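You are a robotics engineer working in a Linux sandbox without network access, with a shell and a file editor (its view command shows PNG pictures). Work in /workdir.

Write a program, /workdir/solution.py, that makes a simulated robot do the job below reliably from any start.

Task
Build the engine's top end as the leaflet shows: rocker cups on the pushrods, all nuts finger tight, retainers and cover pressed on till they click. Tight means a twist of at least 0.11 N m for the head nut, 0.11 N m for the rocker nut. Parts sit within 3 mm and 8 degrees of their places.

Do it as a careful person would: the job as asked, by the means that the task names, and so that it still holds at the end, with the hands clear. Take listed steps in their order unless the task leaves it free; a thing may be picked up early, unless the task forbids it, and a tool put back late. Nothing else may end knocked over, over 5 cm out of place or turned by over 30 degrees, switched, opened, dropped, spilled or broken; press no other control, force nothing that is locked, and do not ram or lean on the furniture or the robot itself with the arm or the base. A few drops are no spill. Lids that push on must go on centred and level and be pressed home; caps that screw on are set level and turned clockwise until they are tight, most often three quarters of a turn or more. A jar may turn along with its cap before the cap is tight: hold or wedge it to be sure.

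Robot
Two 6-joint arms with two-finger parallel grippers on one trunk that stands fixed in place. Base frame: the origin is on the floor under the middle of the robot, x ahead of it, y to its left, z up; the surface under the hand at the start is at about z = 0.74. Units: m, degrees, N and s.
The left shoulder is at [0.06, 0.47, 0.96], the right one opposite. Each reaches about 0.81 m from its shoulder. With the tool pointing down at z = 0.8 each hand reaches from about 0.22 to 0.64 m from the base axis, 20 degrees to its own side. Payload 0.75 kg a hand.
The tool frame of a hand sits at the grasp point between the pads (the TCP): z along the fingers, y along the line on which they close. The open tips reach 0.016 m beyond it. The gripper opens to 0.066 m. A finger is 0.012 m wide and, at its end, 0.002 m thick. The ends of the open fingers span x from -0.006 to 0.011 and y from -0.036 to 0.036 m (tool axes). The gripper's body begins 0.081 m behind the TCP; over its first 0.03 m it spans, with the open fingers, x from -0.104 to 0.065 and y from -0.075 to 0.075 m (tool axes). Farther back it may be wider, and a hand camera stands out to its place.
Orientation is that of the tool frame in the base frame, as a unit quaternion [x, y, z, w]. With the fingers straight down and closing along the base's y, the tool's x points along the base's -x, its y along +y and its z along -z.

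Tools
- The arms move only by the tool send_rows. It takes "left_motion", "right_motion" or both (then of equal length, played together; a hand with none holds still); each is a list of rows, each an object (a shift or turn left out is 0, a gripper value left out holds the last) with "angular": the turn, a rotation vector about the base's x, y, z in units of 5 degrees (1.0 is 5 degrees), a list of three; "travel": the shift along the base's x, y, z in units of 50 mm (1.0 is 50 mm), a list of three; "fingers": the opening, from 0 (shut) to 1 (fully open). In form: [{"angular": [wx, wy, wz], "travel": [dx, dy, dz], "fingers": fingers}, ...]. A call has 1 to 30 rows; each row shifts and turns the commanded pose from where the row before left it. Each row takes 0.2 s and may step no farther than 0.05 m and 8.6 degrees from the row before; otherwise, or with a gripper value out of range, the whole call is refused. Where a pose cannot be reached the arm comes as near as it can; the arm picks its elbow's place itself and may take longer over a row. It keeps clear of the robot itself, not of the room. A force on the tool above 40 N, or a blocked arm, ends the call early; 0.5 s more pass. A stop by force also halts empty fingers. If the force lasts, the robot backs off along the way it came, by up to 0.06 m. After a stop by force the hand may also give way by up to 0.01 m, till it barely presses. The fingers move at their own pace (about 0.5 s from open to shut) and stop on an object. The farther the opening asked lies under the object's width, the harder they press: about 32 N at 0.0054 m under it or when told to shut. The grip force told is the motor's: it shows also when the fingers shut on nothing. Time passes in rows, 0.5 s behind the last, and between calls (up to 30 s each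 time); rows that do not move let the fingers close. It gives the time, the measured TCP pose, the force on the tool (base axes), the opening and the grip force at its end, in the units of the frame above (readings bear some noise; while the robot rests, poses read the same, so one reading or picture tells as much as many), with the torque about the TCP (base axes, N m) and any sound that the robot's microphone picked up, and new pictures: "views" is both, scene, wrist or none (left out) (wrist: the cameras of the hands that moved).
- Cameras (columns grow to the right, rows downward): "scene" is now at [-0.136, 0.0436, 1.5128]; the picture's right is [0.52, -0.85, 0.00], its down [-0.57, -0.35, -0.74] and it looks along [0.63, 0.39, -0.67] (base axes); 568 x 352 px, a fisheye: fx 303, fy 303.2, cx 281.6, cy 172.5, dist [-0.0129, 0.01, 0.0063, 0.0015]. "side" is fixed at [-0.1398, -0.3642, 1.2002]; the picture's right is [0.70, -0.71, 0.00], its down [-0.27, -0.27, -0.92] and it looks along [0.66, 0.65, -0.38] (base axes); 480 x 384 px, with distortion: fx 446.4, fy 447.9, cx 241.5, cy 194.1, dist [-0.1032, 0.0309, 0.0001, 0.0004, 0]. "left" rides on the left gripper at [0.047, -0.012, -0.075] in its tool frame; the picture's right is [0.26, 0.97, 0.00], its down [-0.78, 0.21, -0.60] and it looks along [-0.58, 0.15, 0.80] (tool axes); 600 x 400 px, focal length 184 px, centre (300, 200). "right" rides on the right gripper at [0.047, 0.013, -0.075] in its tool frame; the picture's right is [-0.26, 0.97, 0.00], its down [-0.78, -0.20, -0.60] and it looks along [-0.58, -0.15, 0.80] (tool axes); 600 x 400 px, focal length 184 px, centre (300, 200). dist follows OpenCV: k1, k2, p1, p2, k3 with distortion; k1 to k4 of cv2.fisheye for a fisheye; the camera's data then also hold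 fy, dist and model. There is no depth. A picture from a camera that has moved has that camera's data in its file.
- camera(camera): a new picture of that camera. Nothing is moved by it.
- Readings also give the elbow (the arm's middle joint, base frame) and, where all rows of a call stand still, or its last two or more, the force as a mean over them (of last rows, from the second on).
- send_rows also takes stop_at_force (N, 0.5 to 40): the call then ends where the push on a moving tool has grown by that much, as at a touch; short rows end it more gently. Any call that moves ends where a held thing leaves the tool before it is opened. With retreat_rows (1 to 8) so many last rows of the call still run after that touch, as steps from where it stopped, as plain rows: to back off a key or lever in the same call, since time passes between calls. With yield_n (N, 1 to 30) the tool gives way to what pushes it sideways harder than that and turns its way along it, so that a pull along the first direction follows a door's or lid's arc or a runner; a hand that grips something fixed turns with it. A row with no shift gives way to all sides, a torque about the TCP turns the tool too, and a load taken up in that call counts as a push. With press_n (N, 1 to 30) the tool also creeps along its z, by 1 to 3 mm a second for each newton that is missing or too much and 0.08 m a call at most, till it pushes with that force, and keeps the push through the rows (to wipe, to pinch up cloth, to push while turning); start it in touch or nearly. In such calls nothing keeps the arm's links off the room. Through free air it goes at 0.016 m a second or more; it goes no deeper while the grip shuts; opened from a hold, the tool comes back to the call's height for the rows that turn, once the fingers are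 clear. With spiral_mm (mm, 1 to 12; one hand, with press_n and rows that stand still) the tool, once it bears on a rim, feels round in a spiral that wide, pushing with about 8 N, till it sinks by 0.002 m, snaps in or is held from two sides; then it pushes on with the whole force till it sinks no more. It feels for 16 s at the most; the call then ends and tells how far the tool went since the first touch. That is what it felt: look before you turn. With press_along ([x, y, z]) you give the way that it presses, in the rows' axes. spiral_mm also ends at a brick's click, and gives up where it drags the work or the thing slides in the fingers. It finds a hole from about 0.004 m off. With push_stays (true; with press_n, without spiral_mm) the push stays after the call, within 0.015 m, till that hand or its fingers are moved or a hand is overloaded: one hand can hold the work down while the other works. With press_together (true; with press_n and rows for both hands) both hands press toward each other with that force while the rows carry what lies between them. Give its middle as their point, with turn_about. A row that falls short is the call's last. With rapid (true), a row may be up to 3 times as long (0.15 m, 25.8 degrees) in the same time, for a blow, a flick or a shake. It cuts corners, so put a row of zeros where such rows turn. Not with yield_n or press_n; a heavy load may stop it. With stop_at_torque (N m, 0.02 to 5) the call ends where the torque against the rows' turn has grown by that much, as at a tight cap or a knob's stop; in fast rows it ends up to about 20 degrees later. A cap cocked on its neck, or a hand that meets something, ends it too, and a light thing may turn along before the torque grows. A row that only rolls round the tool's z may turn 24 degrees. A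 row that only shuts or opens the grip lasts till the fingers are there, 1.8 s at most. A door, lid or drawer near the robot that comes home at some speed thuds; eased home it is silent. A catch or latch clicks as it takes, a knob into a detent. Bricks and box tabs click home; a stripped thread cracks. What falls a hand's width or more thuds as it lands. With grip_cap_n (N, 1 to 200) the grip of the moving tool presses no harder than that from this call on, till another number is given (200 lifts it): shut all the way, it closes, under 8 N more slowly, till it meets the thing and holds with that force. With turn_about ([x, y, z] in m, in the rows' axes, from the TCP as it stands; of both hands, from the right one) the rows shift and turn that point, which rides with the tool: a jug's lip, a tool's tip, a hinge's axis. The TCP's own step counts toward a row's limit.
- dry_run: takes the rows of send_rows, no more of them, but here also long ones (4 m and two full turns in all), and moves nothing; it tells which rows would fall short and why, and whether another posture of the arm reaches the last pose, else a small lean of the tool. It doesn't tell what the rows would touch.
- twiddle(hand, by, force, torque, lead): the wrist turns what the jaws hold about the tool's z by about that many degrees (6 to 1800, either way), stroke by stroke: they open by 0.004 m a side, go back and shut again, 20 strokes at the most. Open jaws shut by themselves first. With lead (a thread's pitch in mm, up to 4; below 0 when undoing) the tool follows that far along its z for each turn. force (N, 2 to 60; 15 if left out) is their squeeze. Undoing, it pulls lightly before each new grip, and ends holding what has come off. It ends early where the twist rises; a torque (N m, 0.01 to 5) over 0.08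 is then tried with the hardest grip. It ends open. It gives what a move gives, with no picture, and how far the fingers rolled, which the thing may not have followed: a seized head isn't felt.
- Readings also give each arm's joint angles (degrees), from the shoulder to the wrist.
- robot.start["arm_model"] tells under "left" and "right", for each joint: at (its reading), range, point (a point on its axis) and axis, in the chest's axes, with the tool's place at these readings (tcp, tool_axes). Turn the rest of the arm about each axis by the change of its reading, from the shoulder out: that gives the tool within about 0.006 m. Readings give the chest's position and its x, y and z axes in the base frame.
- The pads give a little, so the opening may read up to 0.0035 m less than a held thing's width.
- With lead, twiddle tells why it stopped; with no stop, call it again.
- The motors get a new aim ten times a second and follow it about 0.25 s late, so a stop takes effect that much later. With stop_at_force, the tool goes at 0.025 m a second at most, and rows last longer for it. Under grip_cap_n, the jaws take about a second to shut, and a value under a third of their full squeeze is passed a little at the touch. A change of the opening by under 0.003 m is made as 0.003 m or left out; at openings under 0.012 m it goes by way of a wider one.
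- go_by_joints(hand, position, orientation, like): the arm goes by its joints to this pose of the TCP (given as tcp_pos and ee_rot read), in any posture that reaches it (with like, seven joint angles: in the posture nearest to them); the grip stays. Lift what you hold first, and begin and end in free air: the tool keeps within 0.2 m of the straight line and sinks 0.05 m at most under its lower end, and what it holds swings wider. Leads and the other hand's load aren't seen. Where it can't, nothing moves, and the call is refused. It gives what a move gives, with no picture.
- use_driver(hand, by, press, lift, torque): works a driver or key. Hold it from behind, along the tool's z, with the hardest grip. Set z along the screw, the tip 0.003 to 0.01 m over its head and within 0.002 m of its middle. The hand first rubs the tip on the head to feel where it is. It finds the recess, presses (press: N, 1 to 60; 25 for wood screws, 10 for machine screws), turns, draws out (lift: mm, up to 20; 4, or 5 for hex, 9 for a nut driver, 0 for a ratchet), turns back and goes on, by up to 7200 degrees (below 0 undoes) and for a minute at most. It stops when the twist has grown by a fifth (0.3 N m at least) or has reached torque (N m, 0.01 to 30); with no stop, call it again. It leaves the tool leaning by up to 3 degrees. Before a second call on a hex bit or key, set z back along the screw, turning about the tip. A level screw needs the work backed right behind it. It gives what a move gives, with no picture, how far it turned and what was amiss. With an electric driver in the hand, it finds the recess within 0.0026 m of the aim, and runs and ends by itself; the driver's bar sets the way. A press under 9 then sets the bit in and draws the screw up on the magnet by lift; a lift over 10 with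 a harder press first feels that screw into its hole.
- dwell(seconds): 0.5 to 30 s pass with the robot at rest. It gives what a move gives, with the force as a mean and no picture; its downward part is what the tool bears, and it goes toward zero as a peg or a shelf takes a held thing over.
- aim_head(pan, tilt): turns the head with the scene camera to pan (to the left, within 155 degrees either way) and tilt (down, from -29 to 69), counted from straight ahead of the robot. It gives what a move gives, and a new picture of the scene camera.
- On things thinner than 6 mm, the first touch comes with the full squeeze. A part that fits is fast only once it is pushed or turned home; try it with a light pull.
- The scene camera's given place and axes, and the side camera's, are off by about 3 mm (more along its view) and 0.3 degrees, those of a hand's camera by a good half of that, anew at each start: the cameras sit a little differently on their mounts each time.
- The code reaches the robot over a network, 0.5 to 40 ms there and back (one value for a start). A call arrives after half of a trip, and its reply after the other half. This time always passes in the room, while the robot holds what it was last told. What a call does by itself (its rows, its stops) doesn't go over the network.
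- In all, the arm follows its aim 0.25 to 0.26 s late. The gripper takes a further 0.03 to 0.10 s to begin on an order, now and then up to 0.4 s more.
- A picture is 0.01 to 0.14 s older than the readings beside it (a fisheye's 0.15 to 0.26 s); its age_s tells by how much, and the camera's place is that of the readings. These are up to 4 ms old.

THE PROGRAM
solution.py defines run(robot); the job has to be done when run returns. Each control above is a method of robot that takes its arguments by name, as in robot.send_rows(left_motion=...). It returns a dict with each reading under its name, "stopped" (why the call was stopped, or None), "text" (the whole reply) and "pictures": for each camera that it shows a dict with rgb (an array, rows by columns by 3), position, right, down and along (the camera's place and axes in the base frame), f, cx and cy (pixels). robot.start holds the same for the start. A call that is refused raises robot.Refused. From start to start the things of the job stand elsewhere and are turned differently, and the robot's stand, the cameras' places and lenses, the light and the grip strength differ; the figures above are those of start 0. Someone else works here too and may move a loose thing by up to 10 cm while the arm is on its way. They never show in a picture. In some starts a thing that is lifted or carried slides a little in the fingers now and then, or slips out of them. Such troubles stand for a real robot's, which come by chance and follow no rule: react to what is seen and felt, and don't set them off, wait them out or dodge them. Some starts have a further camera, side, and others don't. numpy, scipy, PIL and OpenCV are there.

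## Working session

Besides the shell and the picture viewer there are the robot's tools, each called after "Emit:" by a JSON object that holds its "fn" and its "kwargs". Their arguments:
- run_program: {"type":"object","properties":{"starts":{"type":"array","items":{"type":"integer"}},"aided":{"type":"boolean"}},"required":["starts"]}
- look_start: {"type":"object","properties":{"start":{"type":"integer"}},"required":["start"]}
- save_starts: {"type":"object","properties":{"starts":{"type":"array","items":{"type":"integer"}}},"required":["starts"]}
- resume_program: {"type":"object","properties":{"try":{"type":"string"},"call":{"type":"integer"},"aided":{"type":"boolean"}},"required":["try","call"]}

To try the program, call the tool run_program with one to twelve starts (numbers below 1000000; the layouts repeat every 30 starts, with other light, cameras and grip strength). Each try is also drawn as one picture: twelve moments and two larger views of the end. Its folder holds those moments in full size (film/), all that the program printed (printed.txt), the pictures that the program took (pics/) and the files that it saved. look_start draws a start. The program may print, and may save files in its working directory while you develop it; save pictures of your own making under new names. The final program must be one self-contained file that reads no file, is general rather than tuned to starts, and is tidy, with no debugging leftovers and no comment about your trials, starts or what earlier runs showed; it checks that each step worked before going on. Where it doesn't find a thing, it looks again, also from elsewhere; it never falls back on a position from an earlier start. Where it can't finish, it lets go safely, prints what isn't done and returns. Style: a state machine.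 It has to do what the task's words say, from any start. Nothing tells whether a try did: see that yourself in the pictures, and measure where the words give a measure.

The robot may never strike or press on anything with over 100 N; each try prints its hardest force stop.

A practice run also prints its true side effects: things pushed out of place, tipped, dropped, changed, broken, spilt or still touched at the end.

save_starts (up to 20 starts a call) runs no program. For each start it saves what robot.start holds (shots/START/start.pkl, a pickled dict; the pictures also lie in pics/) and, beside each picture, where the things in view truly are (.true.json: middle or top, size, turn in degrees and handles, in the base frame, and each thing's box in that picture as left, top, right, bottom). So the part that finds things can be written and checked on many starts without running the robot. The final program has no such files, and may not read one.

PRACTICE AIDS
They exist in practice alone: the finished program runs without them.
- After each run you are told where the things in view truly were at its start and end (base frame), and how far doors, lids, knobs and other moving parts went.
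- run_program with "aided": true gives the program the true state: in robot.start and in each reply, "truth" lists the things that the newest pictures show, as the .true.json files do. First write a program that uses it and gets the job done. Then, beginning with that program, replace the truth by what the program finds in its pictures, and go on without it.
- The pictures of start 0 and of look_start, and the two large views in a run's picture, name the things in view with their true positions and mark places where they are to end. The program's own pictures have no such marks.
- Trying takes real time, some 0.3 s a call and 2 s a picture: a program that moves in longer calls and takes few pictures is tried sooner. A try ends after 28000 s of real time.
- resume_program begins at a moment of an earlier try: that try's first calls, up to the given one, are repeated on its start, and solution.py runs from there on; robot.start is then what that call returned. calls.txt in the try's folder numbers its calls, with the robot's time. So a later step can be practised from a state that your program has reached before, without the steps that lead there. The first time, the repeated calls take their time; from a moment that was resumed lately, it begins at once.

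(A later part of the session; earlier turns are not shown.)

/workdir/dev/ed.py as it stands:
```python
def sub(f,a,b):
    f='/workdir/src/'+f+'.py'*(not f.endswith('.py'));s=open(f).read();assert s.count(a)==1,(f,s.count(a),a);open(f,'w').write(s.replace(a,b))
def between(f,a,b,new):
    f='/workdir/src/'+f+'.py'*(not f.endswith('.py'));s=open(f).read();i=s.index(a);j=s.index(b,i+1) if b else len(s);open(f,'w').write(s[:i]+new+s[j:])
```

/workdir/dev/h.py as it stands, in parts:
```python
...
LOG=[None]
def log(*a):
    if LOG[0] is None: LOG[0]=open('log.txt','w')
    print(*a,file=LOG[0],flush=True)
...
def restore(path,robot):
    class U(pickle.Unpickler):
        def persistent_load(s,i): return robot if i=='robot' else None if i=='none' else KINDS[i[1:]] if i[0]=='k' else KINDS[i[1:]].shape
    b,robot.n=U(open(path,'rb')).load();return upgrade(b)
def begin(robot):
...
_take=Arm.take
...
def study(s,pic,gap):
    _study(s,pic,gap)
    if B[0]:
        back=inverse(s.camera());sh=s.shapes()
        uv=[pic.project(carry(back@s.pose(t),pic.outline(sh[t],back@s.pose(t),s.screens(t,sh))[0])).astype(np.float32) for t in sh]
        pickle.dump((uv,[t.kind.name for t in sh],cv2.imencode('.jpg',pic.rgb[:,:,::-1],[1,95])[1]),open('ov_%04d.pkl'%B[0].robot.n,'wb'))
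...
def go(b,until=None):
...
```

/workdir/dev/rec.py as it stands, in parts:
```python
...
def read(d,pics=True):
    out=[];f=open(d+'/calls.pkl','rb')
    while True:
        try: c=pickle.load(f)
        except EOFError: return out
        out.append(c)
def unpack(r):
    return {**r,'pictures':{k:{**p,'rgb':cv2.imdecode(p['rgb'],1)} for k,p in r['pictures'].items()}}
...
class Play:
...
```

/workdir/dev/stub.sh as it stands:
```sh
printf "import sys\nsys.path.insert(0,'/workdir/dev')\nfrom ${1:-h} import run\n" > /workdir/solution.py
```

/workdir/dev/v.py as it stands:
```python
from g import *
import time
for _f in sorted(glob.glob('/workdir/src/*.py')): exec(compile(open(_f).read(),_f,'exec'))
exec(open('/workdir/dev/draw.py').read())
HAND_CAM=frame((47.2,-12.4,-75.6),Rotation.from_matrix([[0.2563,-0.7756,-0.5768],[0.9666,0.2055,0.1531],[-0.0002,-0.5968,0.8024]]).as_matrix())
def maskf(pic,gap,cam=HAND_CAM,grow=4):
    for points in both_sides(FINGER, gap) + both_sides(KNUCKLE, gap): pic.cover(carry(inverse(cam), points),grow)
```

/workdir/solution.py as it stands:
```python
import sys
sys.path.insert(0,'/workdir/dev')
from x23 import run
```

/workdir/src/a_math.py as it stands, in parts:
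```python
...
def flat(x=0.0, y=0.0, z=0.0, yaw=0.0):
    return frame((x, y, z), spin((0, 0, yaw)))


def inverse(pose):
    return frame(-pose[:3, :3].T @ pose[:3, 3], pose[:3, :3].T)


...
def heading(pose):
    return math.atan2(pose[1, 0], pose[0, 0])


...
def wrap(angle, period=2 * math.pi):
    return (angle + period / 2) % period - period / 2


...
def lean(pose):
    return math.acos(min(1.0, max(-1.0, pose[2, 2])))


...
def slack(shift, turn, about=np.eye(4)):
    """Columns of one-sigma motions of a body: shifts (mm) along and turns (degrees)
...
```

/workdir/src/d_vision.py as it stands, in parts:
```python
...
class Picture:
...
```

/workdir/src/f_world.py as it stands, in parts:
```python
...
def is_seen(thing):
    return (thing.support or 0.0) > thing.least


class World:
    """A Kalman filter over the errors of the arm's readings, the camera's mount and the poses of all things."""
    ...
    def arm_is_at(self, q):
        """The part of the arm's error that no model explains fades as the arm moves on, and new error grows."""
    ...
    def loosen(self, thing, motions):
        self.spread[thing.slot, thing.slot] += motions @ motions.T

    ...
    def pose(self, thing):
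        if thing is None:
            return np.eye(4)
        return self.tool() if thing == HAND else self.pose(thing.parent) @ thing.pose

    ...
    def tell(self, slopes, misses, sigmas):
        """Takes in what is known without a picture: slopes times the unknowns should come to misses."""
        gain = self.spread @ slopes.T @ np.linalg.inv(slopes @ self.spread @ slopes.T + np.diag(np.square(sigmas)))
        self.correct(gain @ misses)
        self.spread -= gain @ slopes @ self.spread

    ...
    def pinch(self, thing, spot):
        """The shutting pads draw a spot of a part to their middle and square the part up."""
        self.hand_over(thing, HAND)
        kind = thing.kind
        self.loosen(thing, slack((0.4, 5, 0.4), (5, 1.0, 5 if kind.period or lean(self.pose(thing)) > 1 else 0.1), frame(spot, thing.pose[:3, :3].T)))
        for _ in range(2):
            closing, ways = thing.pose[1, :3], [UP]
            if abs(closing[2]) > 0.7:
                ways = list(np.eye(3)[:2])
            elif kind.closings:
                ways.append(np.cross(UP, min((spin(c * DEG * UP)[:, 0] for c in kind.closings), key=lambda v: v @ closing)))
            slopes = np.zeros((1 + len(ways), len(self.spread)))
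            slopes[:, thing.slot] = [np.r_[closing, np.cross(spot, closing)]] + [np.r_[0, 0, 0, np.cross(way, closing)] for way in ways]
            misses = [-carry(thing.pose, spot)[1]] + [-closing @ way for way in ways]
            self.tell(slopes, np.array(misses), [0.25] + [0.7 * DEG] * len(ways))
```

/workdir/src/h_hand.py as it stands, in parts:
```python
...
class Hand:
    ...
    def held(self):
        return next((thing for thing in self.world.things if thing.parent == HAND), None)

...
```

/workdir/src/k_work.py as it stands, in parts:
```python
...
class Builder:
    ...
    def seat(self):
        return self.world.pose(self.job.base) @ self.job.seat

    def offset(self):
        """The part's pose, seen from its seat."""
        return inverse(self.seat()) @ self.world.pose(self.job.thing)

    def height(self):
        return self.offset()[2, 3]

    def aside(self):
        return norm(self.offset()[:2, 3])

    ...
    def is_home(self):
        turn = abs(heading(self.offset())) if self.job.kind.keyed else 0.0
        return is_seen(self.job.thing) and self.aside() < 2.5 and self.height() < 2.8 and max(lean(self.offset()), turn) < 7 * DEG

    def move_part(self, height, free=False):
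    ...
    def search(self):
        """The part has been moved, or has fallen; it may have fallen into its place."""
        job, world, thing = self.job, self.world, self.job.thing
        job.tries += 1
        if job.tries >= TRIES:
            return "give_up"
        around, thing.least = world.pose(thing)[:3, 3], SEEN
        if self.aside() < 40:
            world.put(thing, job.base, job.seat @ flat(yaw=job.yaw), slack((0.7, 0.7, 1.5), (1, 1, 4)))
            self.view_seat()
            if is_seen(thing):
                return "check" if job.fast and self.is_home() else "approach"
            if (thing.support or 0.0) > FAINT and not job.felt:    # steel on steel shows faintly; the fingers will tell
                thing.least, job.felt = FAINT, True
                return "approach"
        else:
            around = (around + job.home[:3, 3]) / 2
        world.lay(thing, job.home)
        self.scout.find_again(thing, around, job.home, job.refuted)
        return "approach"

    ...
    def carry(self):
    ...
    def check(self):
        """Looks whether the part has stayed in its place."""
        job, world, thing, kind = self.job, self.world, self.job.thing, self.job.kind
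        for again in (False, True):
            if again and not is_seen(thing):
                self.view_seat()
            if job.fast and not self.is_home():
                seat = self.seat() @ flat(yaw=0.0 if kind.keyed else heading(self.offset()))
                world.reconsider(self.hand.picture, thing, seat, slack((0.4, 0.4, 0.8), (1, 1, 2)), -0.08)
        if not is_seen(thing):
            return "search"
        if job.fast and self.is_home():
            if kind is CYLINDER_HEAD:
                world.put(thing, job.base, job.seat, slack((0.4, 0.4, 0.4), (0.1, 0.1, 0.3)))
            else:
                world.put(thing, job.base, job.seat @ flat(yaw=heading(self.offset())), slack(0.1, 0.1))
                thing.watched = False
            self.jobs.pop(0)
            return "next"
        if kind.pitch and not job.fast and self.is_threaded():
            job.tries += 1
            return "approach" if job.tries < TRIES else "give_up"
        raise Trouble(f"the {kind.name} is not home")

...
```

```bash
cd /workdir; sed -n '/approach rocker left 5/,/approach rocker left 4/p' runs/051_start82/log.txt | cut -c1-215 | sed 's/block:[0-9.]* //;s/tray:[0-9.]* //;s/cover:[0-9.]* //'; echo; sed -n 1,45p runs/052_start82/log.txt | cut -c1-215 | sed 's/block:[0-9.]* //;s/tray:[0-9.]* //;s/cover:[0-9.]* //'
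```

```text
== 425 approach rocker left 5 tries 0 cpu 106
  427 t1069 travel err [ 0.1  0.7 -1.1] [0.  0.3 0.4] F[-5  6  1] gap 43.5/0N rocker:0.66  
    Grip yaw 90 tilt 8 rake -9 [49. 61. 38. -6. 81. 78.] [468.7  26.6 751.1] [  0.   -0.2 -62.4]
== 427 grasp rocker left 5 tries 0 cpu 107
  428 t1071 line err [ 0.3 -0.1 -0.7] [-0.1  0.3 -0. ] F[0 0 1] gap 43.5/0N rocker:0.62  
  429 t1073 line err [-1.   1.4 -2.1] [ 0.1  0.4 -0.3] F[-2  3  1] gap 43.5/0N rocker:0.53  
  430 t1074 line err [ 0.7 -0.5 -0. ] [-0.3 -0.  -0.3] F[ 2 -2 -1] gap 43.5/0N rocker:0.52  
  431 t1075 fingers  F[-1  0  0] gap 14.4/28N   
== 431 lift rocker left 5 tries 0 cpu 107
  432 t1078 line err [ 0.2  0.2 -1.7] [-0.1 -0.2  0.3] F[ 1 -4 -2] gap 14.4/28N rocker:0.12 held [ 4.9 -0.  20.3] 8 
== 432 carry rocker left 5 tries 0 cpu 108
  433 t1083 travel err [ 0.3 -1.7 -0.1] [-0.1 -0.2  0. ] F[ 4 -1  0] gap 14.4/28N head:0.63 rocker:0.21 held [ 4.9 -0.  20.3] 8 OFF [ 2.   0.2 40.7] [ 0.2 -0.1  0.1]
== 433 insert rocker left 5 tries 0 cpu 109
  434 t1086 line err [-0.5 -0.1  0.7] [-0.1 -0.   0.2] F[ 1 -1  2] gap 14.4/28N head:0.64 rocker:0.16 held [ 4.9 -0.  20.3] 8 OFF [ 0.1 -0.5 22.6] [ 0.  -0.1  0.2]
  435 t1088 line err [ 0.  -0.   0.7] [-0.   0.2  0.1] F[-2  0  0] gap 14.4/28N head:0.62 rocker:0.13 held [ 4.9 -0.  20.3] 8 OFF [ 0.  -0.  19.4] [-0.2 -0.   0.1]
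  436 t1090 line err [ 0.3 -0.1  1. ] [-0.2 -0.1  0.1] F[1 0 1] gap 14.4/28N head:0.62 rocker:0.16 held [ 4.9 -0.  20.3] 8 OFF [ 0.1  0.3 16.3] [ 0.1 -0.2  0.1]
  437 t1092 line err [-0.2 -0.  -0.1] [-0.1  0.3  0.1] F[-1  0  0] gap 14.4/28N head:0.64 rocker:0.18 held [ 4.9 -0.  20.3] 8 OFF [ 0.  -0.2 12.8] [-0.3 -0.1  0.1]
  438 t1094 line err [-0.1  0.6  0.1] [-0.2  0.1  0.2] F[0 0 1] gap 14.4/28N head:0.58 rocker:0.11 held [ 4.9 -0.  20.3] 8 OFF [-0.6 -0.1  0.9] [-0.1 -0.2  0.2]
== 438 release rocker left 5 tries 0 cpu 112
  439 t1096 fingers  F[1 0 1] gap 24.4/0N   
  440 t1098 line err [-1.5  0.4 -1.1] [0.2 0.2 0.2] F[-1  1 -2] gap 24.4/0N head:0.63 rocker:0.38  OFF [-0.6 -0.1  0.9] [-0.1 -0.2  0.2]
== 440 check rocker left 5 tries 0 cpu 112
  442 t1107 travel err [-0.3 -0.3 -0.7] [-0.1  0.  -0.1] F[-5  1 -1] gap 24.4/0N head:0.59 rocker:0.55  OFF [-0.9  1.   0.3] [-0.7  1.6 -7. ]
== 442 next rocker left 4 tries 0 cpu 113
== 442 approach rocker left 4 tries 0 cpu 113

!! resumed /workdir/runs/051_start82/ck_0445_1123.40.pkl
== 445 approach rocker left 4 tries 1 cpu 0
  446 t1126 travel err [ 0.5  0.4 -0.1] [-0.  -0.2  0.1] F[ 5 -7 -1] gap 44.0/0N rocker:0.69  
    Grip yaw 90 tilt 0 rake -9 [46. 59. 42.  7. 64. 71.] [490.1 -13.2 750.9] [  0.4   0.1 -62.3]
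== 446 grasp rocker left 4 tries 1 cpu 0
  447 t1128 line err [-0.6  0.5  0.9] [0.  0.  0.1] F[-2  1  1] gap 44.0/0N rocker:0.65  
  448 t1130 line err [0.3 0.4 0.8] [ 0.1 -0.1  0.3] F[-2  4  1] gap 44.0/0N rocker:0.63  
  449 t1131 fingers  F[-4  5  3] gap 14.6/28N   
== 449 lift rocker left 4 tries 1 cpu 1
  450 t1134 line err [-0.8  1.1 -4.2] [ 0.2  0.2 -0.2] F[ 1 -2 -2] gap 14.6/28N rocker:0.08 held [ 3.5 -0.  26.9] 1 
== 450 carry rocker left 4 tries 1 cpu 1
  451 t1140 travel err [ 0.6 -1.2 -0.8] [ 0.2 -0.2  0.3] F[ 4 -2  0] gap 14.6/28N head:0.56 rocker:0.11 held [ 3.5 -0.  26.9] 1 OFF [ 1.3  0.7 40.1] [0.2 0.2 0.2]
== 451 insert rocker left 4 tries 1 cpu 2
  452 t1142 line err [ 1.3 -0.2  1.5] [ 0.2 -0.1  0.4] F[0 0 1] gap 14.6/28N head:0.55 rocker:0.08 held [ 3.5 -0.  26.9] 1 OFF [ 0.2  1.3 23.4] [0.1 0.2 0.4]
  453 t1144 line err [ 0.5  0.1 -0.2] [ 0.3 -0.   0.4] F[-1  0  0] gap 14.6/28N head:0.54 rocker:0.12 held [ 3.5 -0.  26.9] 1 OFF [-0.1  0.5 21.7] [0.  0.3 0.4]
  454 t1146 line err [ 0.2 -0.1  0.5] [ 0.2 -0.2  0.4] F[1 0 1] gap 14.6/28N head:0.54 rocker:0.12 held [ 3.5 -0.  26.9] 1 OFF [ 0.1  0.2 18.2] [0.2 0.2 0.4]
  455 t1148 line err [ 0.8 -0.4  2. ] [ 0.2 -0.2  0.4] F[0 1 0] gap 14.6/28N head:0.54 rocker:0.13 held [ 3.5 -0.  26.9] 1 OFF [ 0.4  0.8 16.2] [0.2 0.2 0.3]
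  456 t1150 line err [ 0.6 -0.2  0.6] [0.3 0.1 0.4] F[ 0 -1  0] gap 14.6/28N head:0.53 rocker:0.13 held [ 3.5 -0.  26.9] 1 OFF [ 0.2  0.6 13.5] [-0.1  0.3  0.3]
  457 t1152 line err [ 0.8 -0.3  1. ] [ 0.2 -0.2  0.3] F[1 0 1] gap 14.6/28N head:0.50 rocker:0.14 held [ 3.5 -0.  26.9] 1 OFF [0.3 0.8 2.5] [0.2 0.2 0.3]
  458 t1154 line err [0.1 0.  0.3] [0.3 0.  0.3] F[0 0 3] gap 14.6/28N head:0.48 rocker:0.15 held [ 3.5 -0.  26.9] 1 OFF [-0.   0.1 -0.7] [-0.   0.3  0.3]
== 458 release rocker left 4 tries 1 cpu 5
  459 t1155 fingers  F[-1  1  0] gap 24.5/0N   
  460 t1157 line err [-1.   0.8 -2.6] [0.1 0.1 0.1] F[ 0  0 -2] gap 24.5/0N head:0.54 rocker:0.36  OFF [-0.   0.1 -0.7] [0.  0.3 0.3]
== 460 check rocker left 4 tries 1 cpu 5
  461 t1160 travel err [ 1.1 -0.1  1.1] [ 0.  -0.1  0.1] F[ 4 -1  1] gap 24.5/0N head:0.50 rocker:0.45  OFF [-0.8  0.5  0.9] [-0.5  0.5 -8.1]
!! check: the rocker is not home
== 461 recover rocker left 4 tries 2 cpu 6
  463 t1161 fingers  F[-1  1 -2] gap 24.5/0N   
  464 t1162 line err [-2.2  0.8 -2. ] [0.  0.2 0.2] F[-1  0 -2] gap 24.5/0N head:0.52 rocker:0.45  OFF [-0.8  0.5  0.8] [-0.6  0.6 -8.1]
== 464 approach rocker left 4 tries 2 cpu 6
  465 t1165 travel err [-2.3  0.5 -1.1] [-0.5  0.  -0.1] F[-3  2 -1] gap 43.5/0N head:0.52 rocker:0.41  OFF [-0.8  0.5  0.8] [-0.6  0.6 -8.1]
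    Grip yaw 90 tilt 0 rake 9 [ 28.  19.  85. -13.  82.  23.] [459.8 321.6 893.3] [ -0.    0.8 -97.7]
== 465 search rocker left 4 tries 2 cpu 7
  467 t1173 travel err [-0.4  0.5 -0.9] [ 0.3  0.1 -0.1] F[-4  0 -1] gap 43.5/0N head:0.45 rocker:0.59  OFF [-0.5  0.7  0.1] [-0.9 -1.4 -8.5]
== 467 approach rocker left 4 tries 3 cpu 7
  469 t1182 travel err [ 0.3 -0.8  0.5] [-0.2 -0.  -0.2] F[ 4 -3  1] gap 43.5/0N head:0.50 rocker:0.39  OFF [-0.5  0.7  0.1] [-0.9 -1.4 -8.5]
    Grip yaw 90 tilt 0 rake 9 [ 28.  20.  84. -13.  83.  22.] [460.  321.3 892.6] [ -1.9  -0.5 -98.1]
== 469 search rocker left 4 tries 3 cpu 8
  471 t1190 travel err [-0.2  0.6 -0.6] [0.2 0.1 0. ] F[-3  0  0] gap 43.5/0N head:0.44 rocker:0.58  OFF [-0.4  0.6 -0.1] [-0.8 -1.6 -8.5]
== 471 approach rocker left 4 tries 4 cpu 8
  473 t1198 travel err [-0.2 -0.   0.6] [-0.2 -0.2  0.1] F[ 4 -2  0] gap 43.5/0N head:0.51 rocker:0.41  OFF [-0.4  0.6 -0.1] [-0.8 -1.6 -8.5]
    Grip yaw 90 tilt 0 rake 9 [ 28.  20.  84. -13.  83.  23.] [459.9 321.2 892.4] [ -1.9  -0.8 -98. ]
== 473 search rocker left 4 tries 4 cpu 9
  475 t1207 travel err [-0.2  0.1 -1. ] [ 0.  -0.  -0.2] F[-2  1  0] gap 43.5/0N head:0.44 rocker:0.57  OFF [-0.3  0.6  0. ] [-0.8 -1.6 -8.6]
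== 475 approach rocker left 4 tries 5 cpu 10
```

```bash
cd /workdir; grep -n 'def rocker_shape' -A16 src/c_parts.py; ls runs/051_start82 | grep -v 'ck_\|ov_'; cat dev/st.py
```

```text
67:def rocker_shape():
68-    shape = Shape().rod(0, 0, 7.45, 2.5, 12, foot=True).rod(0, 25.1, 7.4, 0, 12, foot=True).ring(0, 25.1, 15, 3.9)
69-    shape.ring(0, 0, 12, 3.15).ring(0, 0, 2.5, 3.15).ring(0, 25.1, 0, 3.7)
70-    for side in (-1, 1):
71-        for z in (2.7, 12):
72-            shape.line((side * 6.4, -6, z), (side * 3.5, -30.9, z), 2).line((side * 6.4, 6, z), (side * 6.1, 21, z), 2)
73-        shape.line((side * 3.5, -30.9, 1), (side * 3.5, -30.9, 12), 2).line((side * 3.3, -30, 0), (side * 3.3, -22, 0), 2)
74-    shape.line((-3.5, -30.9, 12), (3.5, -30.9, 12), 2)
75-    shape.cylinders.append((0, 25.1, 3.9, 0, 15))
76-    return shape.solid(-3.5, 3.5, -30.9, -22, 0, 12).solid(-4.3, 4.3, -23, 0, 2.7, 12).solid(-6.1, 6.1, -7, 25, 2.7, 12)
77-
78-
79-def rod_shape(*sections):
80-    shape = Shape().ball(3, 2.9).ball(107, 2.9)
81-    for z0, z1 in sections:
82-        shape.rod(0, 0, 2.9, z0, z1, top=False, step=3)
83-    return shape
calls.pkl
calls.txt
film
film.png
log.txt
pics
printed.txt
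solution.py
"""st.py glob: per kind statistics of states"""
import sys,glob,re,collections
S=collections.defaultdict(list);C=collections.defaultdict(list);SL=collections.Counter()
for d in sorted(glob.glob('/workdir/runs/'+sys.argv[1])):
    cur=None;prev=''
    for l in open(d+'/log.txt'):
        m=re.match(r'== (\d+) (\w+) (.*?) left \d+ tries (\d+)',l)
        if m:
            if cur and cur[0] in('insert','start_nut') and cur[4]==0: S[cur[1]].append('%d%s'%(int(m[1])-cur[2],'s'*cur[3]))
            if m[2]=='check' and m[4]=='0':
                o=re.search(r'OFF \[([^\]]*)\]',prev)
                if o: v=[float(x) for x in o[1].split()];C[m[3]].append('%.1f'%v[2])
            cur=[m[2],m[3],int(m[1]),0,int(m[4])]
        elif 'since the first touch' in l and cur: cur[3]+=1
        elif 'SLIP' in l and cur: SL[cur[1]+':'+cur[0]]+=1
        prev=l
for k in S: print(k,'calls',' '.join(S[k]))
for k in C: print(k,'z',' '.join(C[k]))
print(dict(SL))
```

```bash
cd /workdir/dev; cat rec.py | sed -n 1,60p; grep -n 'def fit' -A48 ../src/d_vision.py
```

```text
"""Development only: records calls, so that a try can be gone through again offline."""
import pickle,os,time,traceback,glob,json,cv2,numpy as np
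class Rec:
    def __init__(s,robot):
        s._r=robot;s.start=robot.start;s.Refused=robot.Refused;s.n=0;s._f=open('calls.pkl','wb');s._put('start',{},robot.start)
    def _put(s,name,kw,r):
        if isinstance(r,dict):
            r=dict(r);r['pictures']={k:{**p,'rgb':cv2.imencode('.png',np.asarray(p['rgb']),[cv2.IMWRITE_PNG_COMPRESSION,1])[1]} for k,p in (r.get('pictures') or {}).items()}
        pickle.dump((name,kw,r),s._f);s._f.flush()
    def __getattr__(s,name):
        def call(**kw):
            s.n+=1
            try: r=getattr(s._r,name)(**kw)
            except s.Refused as e: s._put(name,kw,str(e));raise
            s._put(name,kw,r);s.last=r;return r
        return call
def read(d,pics=True):
    out=[];f=open(d+'/calls.pkl','rb')
    while True:
        try: c=pickle.load(f)
        except EOFError: return out
        out.append(c)
def unpack(r):
    return {**r,'pictures':{k:{**p,'rgb':cv2.imdecode(p['rgb'],1)} for k,p in r['pictures'].items()}}
class End(BaseException): pass
class Play:
    class Refused(Exception): pass
    def __init__(s,d,upto=10**9): s.c=read(d);s.start=unpack(s.c[0][2]);s.n=0;s.upto=upto
    def __getattr__(s,name):
        def call(**kw):
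            s.n+=1
            if s.n>=len(s.c) or s.n>s.upto: raise End
            nm,k,r=s.c[s.n]
            if nm!=name: print('DIVERGED',s.n,nm,name);raise End
            if isinstance(r,str): raise s.Refused(r)
            s.last=unpack(r);return s.last
        return call
172:    def fit(self, shape, guess, motions, screens=(), count=4):
173-        """The best pose of a shape near a guess; motions are the one-sigma ways in which the guess may be wrong."""
174-        offsets = [np.zeros(motions.shape[1])] + self.candidates(shape, guess, motions, screens, count)
175-        fits = [self.refine(shape, guess, motions, offset, screens) for offset in offsets]
176-        length = max(f.length for f in fits)
177-        best = max(fits, key=lambda f: f.evidence - 0.004 * length * f.offset @ f.offset)
178-        return self.refine(shape, guess, motions, best.offset, screens, (2.0, 1.5))
179-
180-    def balanced(self, table):
181-        """The colours as in TINTS; table lists points that lie mostly on the table."""
182-        level = np.log(self.colour + 12)
183-        tint = level - level[..., 1:2] * (1, 0, 1)
184-        pixels = self.project(table)
185-        free = self.is_free(pixels) if len(pixels) else []
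186-        seen = sample(tint, pixels[free][:, None])[:, 0] if np.sum(free) > 20 else tint[::9, ::9].reshape(-1, 3)
187-        green = seen[:, 0] + seen[:, 2]
188-        return tint - np.median(seen[(green < np.percentile(green, 60)) & (seen[:, 0] < np.percentile(seen[:, 0], 50))], axis=0)
189-
190-    def tints(self, table):
191-        """For each colour in TINTS, how likely each pixel is to show it."""
192-        tint = self.balanced(table)
193-        odds = {name: np.exp(-0.5 * (((tint - middle) / width) ** 2).sum(2)) for name, (middle, width) in TINTS.items()}
194-        total = sum(odds.values()) + 0.02
195-        return {name: (value / total).astype(np.float32) for name, value in odds.items()}
196-
197-    def stain(self, kind, table):
198-        """How much each pixel has the colour of a kind of thing: steel is bluer than both wood and table, brass yellower."""
199-        if kind.tints:
200-            return self.tints(table)[kind.tints[0][0]] * self.free
201-        blue = self.balanced(table) @ (0.385, 0, 0.923)
202-        return np.clip(-blue / 0.15 - 0.7 if kind is HEAD_NUT else blue / 0.08 - 0.4, 0, 1).astype(np.float32) * self.free
203-
204-    def stands_out(self, stain, points):
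205-        """By how much more a stain fills the convex body round these points than a band round that."""
206-        mask = np.zeros_like(self.free)
207-        cv2.fillConvexPoly(mask, cv2.convexHull(np.round(np.clip(self.project(points), -4000, 4000)).astype(np.int32)), 1)
208-        band = cv2.dilate(mask, np.ones((9, 9), np.uint8)) - cv2.dilate(mask, np.ones((3, 3), np.uint8))
209-        inside, outside = ((stain * area).sum() / ((self.free * area).sum() + 1) for area in (mask, band))
210-        return inside - outside
211-
212-    def sweep(self, shape, camera, guesses, span, step):
213-        """For each guess, the pose near it at which the shape's outline runs best with the picture's edges; the best first."""
214-        shifts = np.mgrid[-span:span + 0.1:step, -span:span + 0.1:step, 0:1].reshape(3, -1).T
215-        grain = cv2.GaussianBlur(self.grain * self.free[..., None], (0, 0), 0.8)
216-        back, found = inverse(camera), []
217-        for pose in guesses:
218-            points, directions, lengths = self.outline(shape, back @ pose, anywhere=True)
219-            if len(points) < 6:
220-                continue
```

```bash
cd /workdir/dev; cat > t26.py <<'EOF'
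"""held rocker: what the pictures say of its yaw when that is left free"""
from h import *
import h
h.LOG[0]=open('/dev/null','w');World.study=h._study;World.allow_slip=h._slip
sig=float(sys.argv[2])
for d in sorted(sum([glob.glob('/workdir/runs/'+p) for p in sys.argv[1].split()],[])):
    L=open(d+'/log.txt').read();c=None
    for m in re.finditer(r'== (\d+) carry rocker left (\d)',L):
        n=int(m[1]);e=re.compile(r'== (\d+) (release|recover) rocker').search(L,m.end())
        ck=glob.glob(d+'/ck_%04d*'%n)
        if not ck or not e: continue
        c=c or read(d);base=0 if c[1][0]!='resumed' else int(c[1][2].split('ck_')[1][:4])-1
        r=Play.__new__(Play);b=restore(ck[0],r);w=b.world;t=b.job.thing
        if t.parent!=HAND: continue
        p0=t.pose.copy();w.loosen(t,slack(0,(0,0,sig)));out=[]
        for k in range(n,int(e[1])+1):
            rep=c[k-base][2]
            if isinstance(rep,str) or 'left' not in rep.get('pictures',{}): continue
            rep=unpack(rep);h._take(b.arm,rep);w.arm_is_at(b.arm.q);w.study(Picture(rep['pictures']['left']),b.arm.gap)
            out.append('%.2f/%.0f'%(t.support or 0,heading(inverse(p0)@t.pose)/DEG))
        old=re.findall(r'rocker:([\d.]+) held',L[m.start()-300:e.start()])
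        s=b.seat()[:3,3];tr=[x['yaw'] for k in range(int(e[1])+2,min(int(e[1])+12,len(c)+base)) if isinstance(c[k-base][2],dict) for x in c[k-base][2].get('truth') or [] if x['name']=='rocker arm' and np.hypot(x['centre'][0]*1000-s[0],x['centre'][1]*1000-s[1])<12]
        print(d[-11:],'rake',b.grip.rake,'old',old[0],old[-1],'new',out[0],out[1],out[-1],'off %.1f'%(heading(b.offset())/DEG),'true',tr[0]+90 if tr else '?',flush=True)
EOF
timeout 560 python3 t26.py '051_start82 052* 050_start86 051_start9[0-9]' 4
```

```text
050_start86 rake 0 old 0.61 0.56 new 0.61/-0 0.51/-0 0.56/-0 off -0.1 true 0.0
050_start86 rake -9 old 0.16 0.19 new 0.67/-10 0.62/-10 0.48/-10 off -10.3 true -9.0
051_start82 rake -9 old 0.12 0.11 new 0.60/-8 0.52/-8 0.48/-8 off -7.7 true -7.0
051_start82 rake -18 old 0.08 0.15 new 0.56/-9 0.50/-9 0.54/-9 off -8.4 true -10.0
051_start90 rake 0 old 0.61 0.45 new 0.61/0 0.47/0 0.45/-0 off 0.4 true 0.0
051_start90 rake 0 old 0.59 0.41 new 0.59/-0 0.41/-0 0.41/-0 off -0.1 true -1.0
051_start91 rake 0 old 0.67 0.51 new 0.68/-0 0.54/-0 0.51/-0 off -0.2 true 0.0
051_start91 rake 0 old 0.71 0.55 new 0.72/-0 0.58/-0 0.55/-0 off -0.1 true 0.0
051_start92 rake 0 old 0.63 0.55 new 0.63/-0 0.52/-0 0.54/0 off -0.1 true 0.0
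051_start92 rake 0 old 0.67 0.53 new 0.67/0 0.48/0 0.53/0 off -0.0 true 0.0
051_start93 rake 0 old 0.66 0.55 new 0.66/0 0.57/0 0.56/0 off -0.0 true 0.0
051_start93 rake 0 old 0.63 0.59 new 0.63/-0 0.58/-0 0.59/-0 off 0.0 true 0.0
051_start94 rake 0 old 0.61 0.55 new 0.62/-0 0.53/-0 0.55/-0 off -0.4 true -1.0
051_start94 rake 0 old 0.61 0.54 new 0.61/0 0.51/0 0.54/0 off -0.1 true 0.0
051_start95 rake 0 old 0.59 0.52 new 0.58/0 0.53/0 0.51/-0 off -0.4 true -1.0
051_start95 rake 0 old 0.57 0.52 new 0.57/0 0.53/0 0.52/0 off -0.1 true 0.0
051_start96 rake 0 old 0.54 0.43 new 0.54/-0 0.38/-0 0.42/-0 off -0.1 true 0.0
051_start96 rake 0 old 0.58 0.44 new 0.58/0 0.38/0 0.44/0 off 0.4 true 1.0
051_start98 rake 0 old 0.59 0.55 new 0.59/0 0.54/0 0.54/0 off 0.2 true 0.0
051_start98 rake 0 old 0.59 0.54 new 0.60/0 0.55/0 0.53/0 off -0.4 true -1.0
051_start99 rake 0 old 0.65 0.35 new 0.65/0 0.31/0 0.35/0 off -0.1 true 3.0
051_start99 rake 0 old 0.69 0.53 new 0.69/0 0.51/0 0.53/-0 off -0.0 true 1.0
052_start82 rake -9 old 0.08 0.15 new 0.53/-9 0.45/-9 0.46/-9 off -8.7 true -8.0
```

```bash
cd /workdir; cat > /tmp/e.py <<'EOF'
from ed import *
sub('f_world','''            self.tell(slopes, np.array(misses), [0.25] + [0.7 * DEG] * len(ways))
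''','''            self.tell(slopes, np.array(misses), [0.25] + [0.7 * DEG] * len(ways))
        if kind is ROCKER:    # its round hub turns between the pads
            self.loosen(thing, slack(0, (0, 0, 5)))
''')
sub('k_work','''        return is_seen(self.job.thing) and self.aside() < 2.5 and self.height() < 2.8 and max(lean(self.offset()), turn) < 7 * DEG
''','''        placed = self.aside() < 2.5 and self.height() < 2.8 and lean(self.offset()) < 7 * DEG and turn < 4.5 * DEG
        return placed and is_seen(self.job.thing)
''')
sub('k_work','''            if is_seen(thing):
                return "check" if job.fast and self.is_home() else "approach"
            if (thing.support or 0.0) > FAINT and not job.felt:    # steel on steel shows faintly; the fingers will tell
                thing.least, job.felt = FAINT, True
                return "approach"
''','''            if job.fast and self.is_home():
                return "check"
            if (thing.support or 0.0) > (SEEN if job.felt else FAINT):    # steel on steel shows faintly; the fingers will tell
                thing.least, job.felt = FAINT, True
                return "approach"
''')
EOF
cd dev; PYTHONPATH=. python3 /tmp/e.py; echo '(9,16)' > ../tmp/arg
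```

```text
(no output)
```

Emit:
{"fn": "resume_program", "kwargs": {"try": "051_start82", "call": 445, "aided": true}}

```text
start 82: the program ran to its end; ended at 1156 s after 15 calls; force stops 0; side effects: none; picture: runs/053_start82/film.png
truly, at the start (base frame, m): locating dowel middle [0.493, 0.161, 0.76], turned -63.0 degrees; copper head gasket middle [0.326, 0.478, 0.755], turned -117.0 degrees; cylinder head middle [0.517, 0.503, 0.784], turned -94.0 degrees; valve spring middle [0.44, 0.134, 0.761], turned -63.0 degrees; engine pushrod middle [0.548, 0.055, 0.805], turned -63.0 degrees; rocker arm middle [0.465, 0.023, 0.757], turned -63.0 degrees; valve spring middle [0.463, 0.09, 0.761], turned -63.0 degrees; engine pushrod middle [0.573, 0.006, 0.805], turned -63.0 degrees; rocker arm middle [0.485, -0.017, 0.757], turned -63.0 degrees; head nut middle [0.333, 0.079, 0.761], turned -63.0 degrees; head nut middle [0.359, 0.028, 0.761], turned -63.0 degrees; head nut middle [0.386, -0.024, 0.761], turned -63.0 degrees; head nut middle [0.412, -0.076, 0.761], turned -63.0 degrees; spring retainer middle [0.386, 0.107, 0.754], turned -63.0 degrees; rocker nut middle [0.53, -0.041, 0.757], turned -63.0 degrees; spring retainer middle [0.409, 0.062, 0.754], turned -63.0 degrees
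truly, at the end (base frame, m): locating dowel middle [0.445, 0.286, 0.824], turned -31.0 degrees; cylinder head middle [0.452, 0.339, 0.868], turned -90.0 degrees; valve spring middle [0.432, 0.36, 0.871], turned -41.0 degrees; rocker arm middle [0.458, 0.361, 0.9], turned -97.0 degrees; valve spring middle [0.432, 0.317, 0.871], turned -41.0 degrees; rocker arm middle [0.458, 0.317, 0.9], turned -89.0 degrees; head nut middle [0.412, 0.394, 0.865], turned -32.0 degrees; head nut middle [0.498, 0.286, 0.865], turned -31.0 degrees; head nut middle [0.412, 0.286, 0.865], turned -52.0 degrees; head nut middle [0.498, 0.394, 0.865], turned -17.0 degrees; spring retainer middle [0.432, 0.36, 0.886], turned -30.0 degrees; rocker nut middle [0.53, -0.041, 0.757], turned -63.0 degrees; spring retainer middle [0.432, 0.318, 0.886], turned -40.0 degrees; rocker nut middle [0.476, -0.069, 0.757], turned -63.0 degrees; valve cover middle [0.363, 0.63, 0.785], turned -59.0 degrees; gasket rest middle [0.326, 0.478, 0.747], turned -117.0 degrees
resumed /workdir/runs/052_start82/ck_0445_1123.40.pkl
slant (9, 16) done True calls 15 tries 1
```

```bash
cd /workdir; echo '(0,24)' > tmp/arg
```

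```text
(no output)
```

Emit:
{"fn": "resume_program", "kwargs": {"try": "051_start82", "call": 445, "aided": true}}

```text
start 82: the program ran to its end; ended at 1160 s after 17 calls; force stops 0; side effects: none; picture: runs/054_start82/film.png
truly, at the start (base frame, m): locating dowel middle [0.493, 0.161, 0.76], turned -63.0 degrees; copper head gasket middle [0.326, 0.478, 0.755], turned -117.0 degrees; cylinder head middle [0.517, 0.503, 0.784], turned -94.0 degrees; valve spring middle [0.44, 0.134, 0.761], turned -63.0 degrees; engine pushrod middle [0.548, 0.055, 0.805], turned -63.0 degrees; rocker arm middle [0.465, 0.023, 0.757], turned -63.0 degrees; valve spring middle [0.463, 0.09, 0.761], turned -63.0 degrees; engine pushrod middle [0.573, 0.006, 0.805], turned -63.0 degrees; rocker arm middle [0.485, -0.017, 0.757], turned -63.0 degrees; head nut middle [0.333, 0.079, 0.761], turned -63.0 degrees; head nut middle [0.359, 0.028, 0.761], turned -63.0 degrees; head nut middle [0.386, -0.024, 0.761], turned -63.0 degrees; head nut middle [0.412, -0.076, 0.761], turned -63.0 degrees; spring retainer middle [0.386, 0.107, 0.754], turned -63.0 degrees; rocker nut middle [0.53, -0.041, 0.757], turned -63.0 degrees; spring retainer middle [0.409, 0.062, 0.754], turned -63.0 degrees
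truly, at the end (base frame, m): locating dowel middle [0.445, 0.286, 0.824], turned -31.0 degrees; cylinder head middle [0.452, 0.339, 0.868], turned -90.0 degrees; valve spring middle [0.432, 0.36, 0.871], turned -41.0 degrees; rocker arm middle [0.458, 0.361, 0.9], turned -97.0 degrees; valve spring middle [0.432, 0.317, 0.871], turned -41.0 degrees; rocker arm middle [0.458, 0.318, 0.9], turned -90.0 degrees; head nut middle [0.412, 0.394, 0.865], turned -32.0 degrees; head nut middle [0.498, 0.286, 0.865], turned -31.0 degrees; head nut middle [0.412, 0.286, 0.865], turned -52.0 degrees; head nut middle [0.498, 0.394, 0.865], turned -17.0 degrees; spring retainer middle [0.432, 0.36, 0.886], turned -30.0 degrees; rocker nut middle [0.53, -0.041, 0.757], turned -63.0 degrees; spring retainer middle [0.432, 0.318, 0.886], turned -40.0 degrees; rocker nut middle [0.476, -0.069, 0.757], turned -63.0 degrees; valve cover middle [0.363, 0.63, 0.785], turned -59.0 degrees; gasket rest middle [0.326, 0.478, 0.747], turned -117.0 degrees
resumed /workdir/runs/053_start82/ck_0445_1123.40.pkl
slant (0, 24) done True calls 17 tries 1
```

```bash
cd /workdir/dev; cat > x24.py <<'EOF'
"""resume, and do one job"""
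from h import *
def run(robot):
    b=begin(robot);j=b.job
    go(b,lambda b:j not in b.jobs or b.state in('finish','report'));print('done',j not in b.jobs,'calls',b.robot.n-b.robot.base,'tries',j.tries)
EOF
sh stub.sh x24; ls ../runs/051_start82/ck_044*
```

```text
../runs/051_start82/ck_0440_1098.00.pkl
../runs/051_start82/ck_0442_1107.20.pkl
../runs/051_start82/ck_0445_1123.40.pkl
```

Emit:
{"fn": "resume_program", "kwargs": {"try": "051_start82", "call": 440, "aided": true}}

```text
start 82: the program ran to its end; ended at 1148 s after 17 calls; force stops 0; side effects: none; picture: runs/055_start82/film.png
truly, at the start (base frame, m): locating dowel middle [0.493, 0.161, 0.76], turned -63.0 degrees; copper head gasket middle [0.326, 0.478, 0.755], turned -117.0 degrees; cylinder head middle [0.517, 0.503, 0.784], turned -94.0 degrees; valve spring middle [0.44, 0.134, 0.761], turned -63.0 degrees; engine pushrod middle [0.548, 0.055, 0.805], turned -63.0 degrees; rocker arm middle [0.465, 0.023, 0.757], turned -63.0 degrees; valve spring middle [0.463, 0.09, 0.761], turned -63.0 degrees; engine pushrod middle [0.573, 0.006, 0.805], turned -63.0 degrees; rocker arm middle [0.485, -0.017, 0.757], turned -63.0 degrees; head nut middle [0.333, 0.079, 0.761], turned -63.0 degrees; head nut middle [0.359, 0.028, 0.761], turned -63.0 degrees; head nut middle [0.386, -0.024, 0.761], turned -63.0 degrees; head nut middle [0.412, -0.076, 0.761], turned -63.0 degrees; spring retainer middle [0.386, 0.107, 0.754], turned -63.0 degrees; rocker nut middle [0.53, -0.041, 0.757], turned -63.0 degrees; spring retainer middle [0.409, 0.062, 0.754], turned -63.0 degrees
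truly, at the end (base frame, m): locating dowel middle [0.445, 0.394, 0.824], turned -61.0 degrees; copper head gasket middle [0.455, 0.34, 0.823], turned -90.0 degrees; cylinder head middle [0.452, 0.339, 0.868], turned -90.0 degrees; valve spring middle [0.432, 0.36, 0.871], turned -41.0 degrees; engine pushrod middle [0.481, 0.36, 0.841], turned -33.0 degrees; rocker arm middle [0.458, 0.36, 0.9], turned -90.0 degrees; valve spring middle [0.432, 0.317, 0.871], turned -41.0 degrees; engine pushrod middle [0.482, 0.318, 0.841], turned -161.0 degrees; rocker arm middle [0.485, -0.017, 0.757], turned -63.0 degrees; head nut middle [0.412, 0.394, 0.865], turned -32.0 degrees; head nut middle [0.498, 0.286, 0.865], turned -31.0 degrees; head nut middle [0.412, 0.286, 0.865], turned -52.0 degrees; head nut middle [0.498, 0.394, 0.865], turned -17.0 degrees; spring retainer middle [0.432, 0.36, 0.886], turned -30.0 degrees; rocker nut middle [0.53, -0.041, 0.757], turned -63.0 degrees; spring retainer middle [0.432, 0.318, 0.886], turned -40.0 degrees
resumed /workdir/runs/051_start82/ck_0440_1098.00.pkl
check: the rocker is not home
done True calls 17 tries 2
```

```bash
cd /workdir/dev; cat > fin.py <<'EOF'
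"""fin.py globs: final true offsets of all parts from their places"""
from h import *
import collections
NAMES={'locating dowel':(DOWEL_HOLES,824),'copper head gasket':([(0,0)],823),'cylinder head':([(0,-4)],868),'head nut':(STUDS,865),'valve spring':(VALVES,871),'spring retainer':(VALVES,886),'engine pushrod':(PUSHROD_HOLES,841),'rocker arm':([(-21.2,0.8),(21.2,0.8)],900),'rocker nut':(ROCKER_STUDS,912),'valve cover':([(0,0)],899)}
W=collections.defaultdict(list);first=True
for d in sorted(sum([glob.glob('/workdir/runs/'+p) for p in sys.argv[1].split()],[])):
    if 'is built' not in open(d+'/printed.txt').read(): continue
    c=read(d);T=[r[2]['truth'] for r in c if isinstance(r[2],dict) and r[2].get('truth')]
    if first: print(sorted({t['name'] for tt in T for t in tt}),T[-1][0]);first=False
    g=[t for tt in T for t in tt if t['name']=='copper head gasket'][-1]
    blk=[t for tt in T for t in tt if 'block' in t['name']];g=blk[-1] if blk else g
    P=flat(g['centre'][0]*1000,g['centre'][1]*1000,0,g['yaw']*DEG);bad=[]
    for name,(pl,z) in NAMES.items():
        for x,y in pl:
            s=carry(P,(x,y,z));m=[t for tt in T[-25:] for t in tt if t['name']==name and norm(np.array(t['centre'][:2])*1000-s[:2])<15]
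            if not m: W[name+' unseen'].append((0,0,0));continue
            t=m[-1];e=np.array(t['centre'])*1000-s;yaw=wrap((t['yaw']-g['yaw'])*DEG,math.pi)/DEG if name in('copper head gasket','cylinder head','rocker arm','valve cover') else 0
            W[name].append((norm(e[:2]),abs(e[2]),abs(yaw)))
            if norm(e[:2])>2.3 or abs(e[2])>1.1 or abs(yaw)>3: bad.append('%s %s %.0f'%(name,e.round(1),yaw))
    if bad: print(d[-11:],bad)
for k,v in W.items(): print('%-22s n %3d'%(k,len(v)),'mean',np.mean(v,0).round(1),'max',np.max(v,0).round(1))
EOF
python3 fin.py '046* 049* 050* 051*' | cut -c1-420
```

```text
['copper head gasket', 'cylinder head', 'engine pushrod', 'head nut', 'locating dowel', 'rocker arm', 'rocker nut', 'spring retainer', 'valve spring'] {'name': 'locating dowel', 'centre': [0.445, 0.394, 0.824], 'size': [0.01, 0.01, 0.02], 'yaw': -68.0, 'tilt': 0, 'foot_top_z': [0.814, 0.834]}
046_start70 ['rocker arm [2.2 0.2 0. ] 3']
046_start72 ['valve spring [-0.8  2.2  0. ] 0', 'rocker nut [-1.   2.2  0. ] 0']
046_start74 ['engine pushrod [-2.3 -0.1  0. ] 0']
050_start80 ['valve spring [ 1.2 -2.2  0. ] 0', 'rocker arm [ 1.2 -2.2  0. ] -1']
050_start81 ['valve spring [ 2.2 -1.2  0. ] 0', 'valve spring [ 2.2 -0.8  0. ] 0']
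050_start83 ['valve spring [2.2 0.8 0. ] 0']
050_start87 ['rocker arm [ 1.6 -0.2  0. ] -3']
050_start88 ['engine pushrod [-1.3 -2.1  0. ] 0', 'rocker arm [ 1.2 -2.2  0. ] -1']
051_start82 ['rocker arm [ 2.2 -0.2  0. ] -8', 'rocker arm [ 3.2 -0.8  0. ] -2']
051_start90 ['valve spring [ 2.2 -0.8  0. ] 0', 'spring retainer [ 2.2 -1.2  0. ] 0', 'rocker arm [ 1.2 -2.2  0. ] 0', 'rocker arm [ 3.2 -1.8  0. ] -2']
051_start91 ['valve spring [2.2 2.2 0. ] 0', 'rocker arm [1.2 2.2 0. ] 0', 'rocker nut [1.  2.2 0. ] 0']
locating dowel         n  49 mean [0.9 0.  0. ] max [2. 0. 0.]
copper head gasket     n  28 mean [0. 0. 0.] max [0. 0. 0.]
cylinder head          n  28 mean [1.2 0.  0.2] max [2.2 0.  1. ]
head nut               n 112 mean [0.8 0.  0. ] max [2.1 0.  0. ]
valve spring           n  56 mean [1.5 0.  0. ] max [3.1 0.  0. ]
spring retainer        n  35 mean [1.3 0.  0. ] max [2.5 0.  0. ]
spring retainer unseen n  21 mean [0. 0. 0.] max [0 0 0]
engine pushrod         n  56 mean [1.1 0.  0. ] max [2.5 0.  0. ]
rocker arm             n  56 mean [1.5 0.  1. ] max [3.7 0.  8. ]
rocker nut unseen      n  24 mean [0. 0. 0.] max [0 0 0]
rocker nut             n  32 mean [1.2 0.  0. ] max [2.4 0.  0. ]
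valve cover unseen     n  28 mean [0. 0. 0.] max [0 0 0]
locating dowel unseen  n   7 mean [0. 0. 0.] max [0 0 0]
```

```bash
cd /workdir/dev; cat > warn.py <<'EOF'
"""warn.py globs: signs of trouble in the logs"""
import sys,glob,re,collections,numpy as np
H=collections.defaultdict(list);A=collections.defaultdict(list);F=collections.defaultdict(list);T=collections.Counter();N=collections.defaultdict(list);TW=[]
for d in sorted(sum([glob.glob('/workdir/runs/'+p) for p in sys.argv[1].split()],[])):
    tag=d.split('/')[-1].replace('_start','/');st=kind='';held=[];last='';n0=0
    for l in open(d+'/log.txt'):
        m=re.match(r'== (\d+) (\w+) (.*?) left (\d+) tries (\d+)',l)
        if m:
            key=kind.replace(' ','')[:7]
            if st=='approach' and m[2] in('grasp','search'):
                s=re.findall(key+r':([\d.]+)',last)
                if s: A[kind].append((float(s[-1]),tag+'@'+m[1]))
            if m[2] in('release','screw','recover') and held: H[kind].append((float(np.median(held)),tag+'@'+m[1]));held=[]
            if m[2]=='next':
                if kind: N[kind].append((-(int(m[1])-n0),tag+'@%d'%n0))
                n0=int(m[1])
            st,kind=m[2],m[3];continue
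        if l.startswith('!!'): T[re.sub(r' at \d+.*','',l.strip())[:60]]+=1
        if ' travel ' in l or ' line ' in l: last=l
        s=re.search(r':([\d.]+) held',l)
        if s: held.append(float(s[1]))
        s=re.search(r'F\[([^\]]*)\]',l)
        if s: F[st+' '+kind].append((-float(np.linalg.norm([float(x) for x in s[1].split()])),tag+'@'+l.split()[0]))
def show(name,D,k=3,f='%.2f',bar=9e9):
    print(name)
    for key,v in D.items():
        v=sorted(v)
        if v[0][0]<bar: print('  %-22s n %3d med '%(key,len(v))+f%abs(v[len(v)//2][0]),' '.join((f+' %s')%(abs(a),b) for a,b in v[:k]))
show('held support',H);show('approach support',A);show('calls',N,f='%.0f');show('force',F,2,'%.0f',-24);print(dict(T))
EOF
python3 warn.py '046* 050* 051*'
```

```text
held support
  dowel                  n  63 med 0.56 0.34 050/82@25 0.35 051/96@25 0.36 050/85@28
  gasket                 n  31 med 0.76 0.52 051/96@53 0.60 050/79@51 0.60 046/76@57
  head                   n  28 med 0.53 0.45 051/90@74 0.46 046/74@71 0.47 051/82@68
  head nut               n 112 med 0.60 0.35 051/96@192 0.38 046/74@188 0.38 051/96@140
  spring                 n  57 med 0.54 0.40 051/96@293 0.43 050/81@306 0.46 050/85@361
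  retainer               n  58 med 0.57 0.41 051/82@373 0.41 046/74@358 0.46 051/96@354
  pushrod                n  57 med 0.70 0.52 051/96@401 0.56 046/71@425 0.58 051/96@376
  rocker                 n  59 med 0.53 0.11 051/82@456 0.16 051/82@438 0.22 050/86@463
  rocker nut             n  56 med 0.74 0.53 051/82@485 0.58 051/96@503 0.59 046/76@577
  cover                  n  30 med 0.94 0.75 050/85@647 0.84 050/87@565 0.90 051/94@551
approach support
  dowel                  n  70 med 0.69 0.01 050/82@62 0.02 050/82@119 0.13 050/82@76
  gasket                 n  31 med 0.92 0.88 050/80@39 0.90 046/72@38 0.90 046/75@43
  head                   n  74 med 0.61 0.59 051/84@64 0.59 051/97@62 0.60 050/84@65
  head nut               n 125 med 0.70 0.01 046/72@74 0.06 046/70@131 0.06 051/82@72
  spring                 n  56 med 0.71 0.54 046/73@259 0.57 051/94@265 0.59 051/96@296
  retainer               n  57 med 0.84 0.56 046/77@311 0.63 051/94@303 0.67 046/73@293
  pushrod                n  58 med 0.65 0.44 050/83@384 0.45 051/94@342 0.46 046/72@362
  rocker                 n  61 med 0.69 0.16 051/90@470 0.38 051/82@462 0.55 051/82@442
  rocker nut             n  98 med 0.67 0.52 046/74@507 0.53 046/76@580 0.54 050/83@531
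  cover                  n  32 med 0.86 0.75 050/85@640 0.75 051/96@554 0.77 050/85@653
calls
  dowel                  n  62 med 14 30 046/71@11 22 046/76@11 19 050/85@11
  gasket                 n  31 med 15 19 050/88@40 18 050/84@41 18 051/98@39
  head                   n  28 med 19 35 050/78@60 25 051/93@52 23 051/90@54
  head nut               n 112 med 52 69 046/72@73 67 050/83@127 66 050/86@239
  spring                 n  56 med 18 64 050/85@315 43 046/71@306 39 046/70@306
  retainer               n  56 med 19 30 050/87@315 26 051/96@312 26 051/99@337
  pushrod                n  56 med 25 105 046/76@381 44 046/71@383 36 050/78@407
  rocker                 n  56 med 15 30 050/78@443 27 050/86@448 26 051/82@442
  rocker nut             n  56 med 58 71 050/78@491 66 046/74@495 65 050/80@515
  cover                  n  28 med 25 50 050/87@557 42 050/78@622 40 050/85@639
force
  screw head nut         n 3579 med 3 24 046/77@262 20 051/98@85
{'!! The top end is built.': 28, '!! lift: the head has left the fingers': 1, '!! DROP head': 1, '!! carry: the rocker has left the fingers': 1, '!! DROP rocker': 1, '!! lift: the cover has left the fingers': 1, '!! DROP cover': 3, '!! search: the dowel is nowhere to be seen': 8, '!! Not done: dowel, dowel, gasket, head, head nut, head nut,': 1, '!! approach: there is no way to grip the head as it seems to': 48, '!! Not done: head, head nut, head nut, head nut, head nut, s': 3, '!! insert: the spring does not go home': 1, '!! carry: the cover has left the fingers': 2, '!! check: the rocker is not home': 1, '!! carry: the retainer has left the fingers': 1, '!! DROP retainer': 1, '!! approach: there is no way to grip the rocker as it seems ': 1, '!! insert: the retainer has swung round in the fingers': 1}
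```

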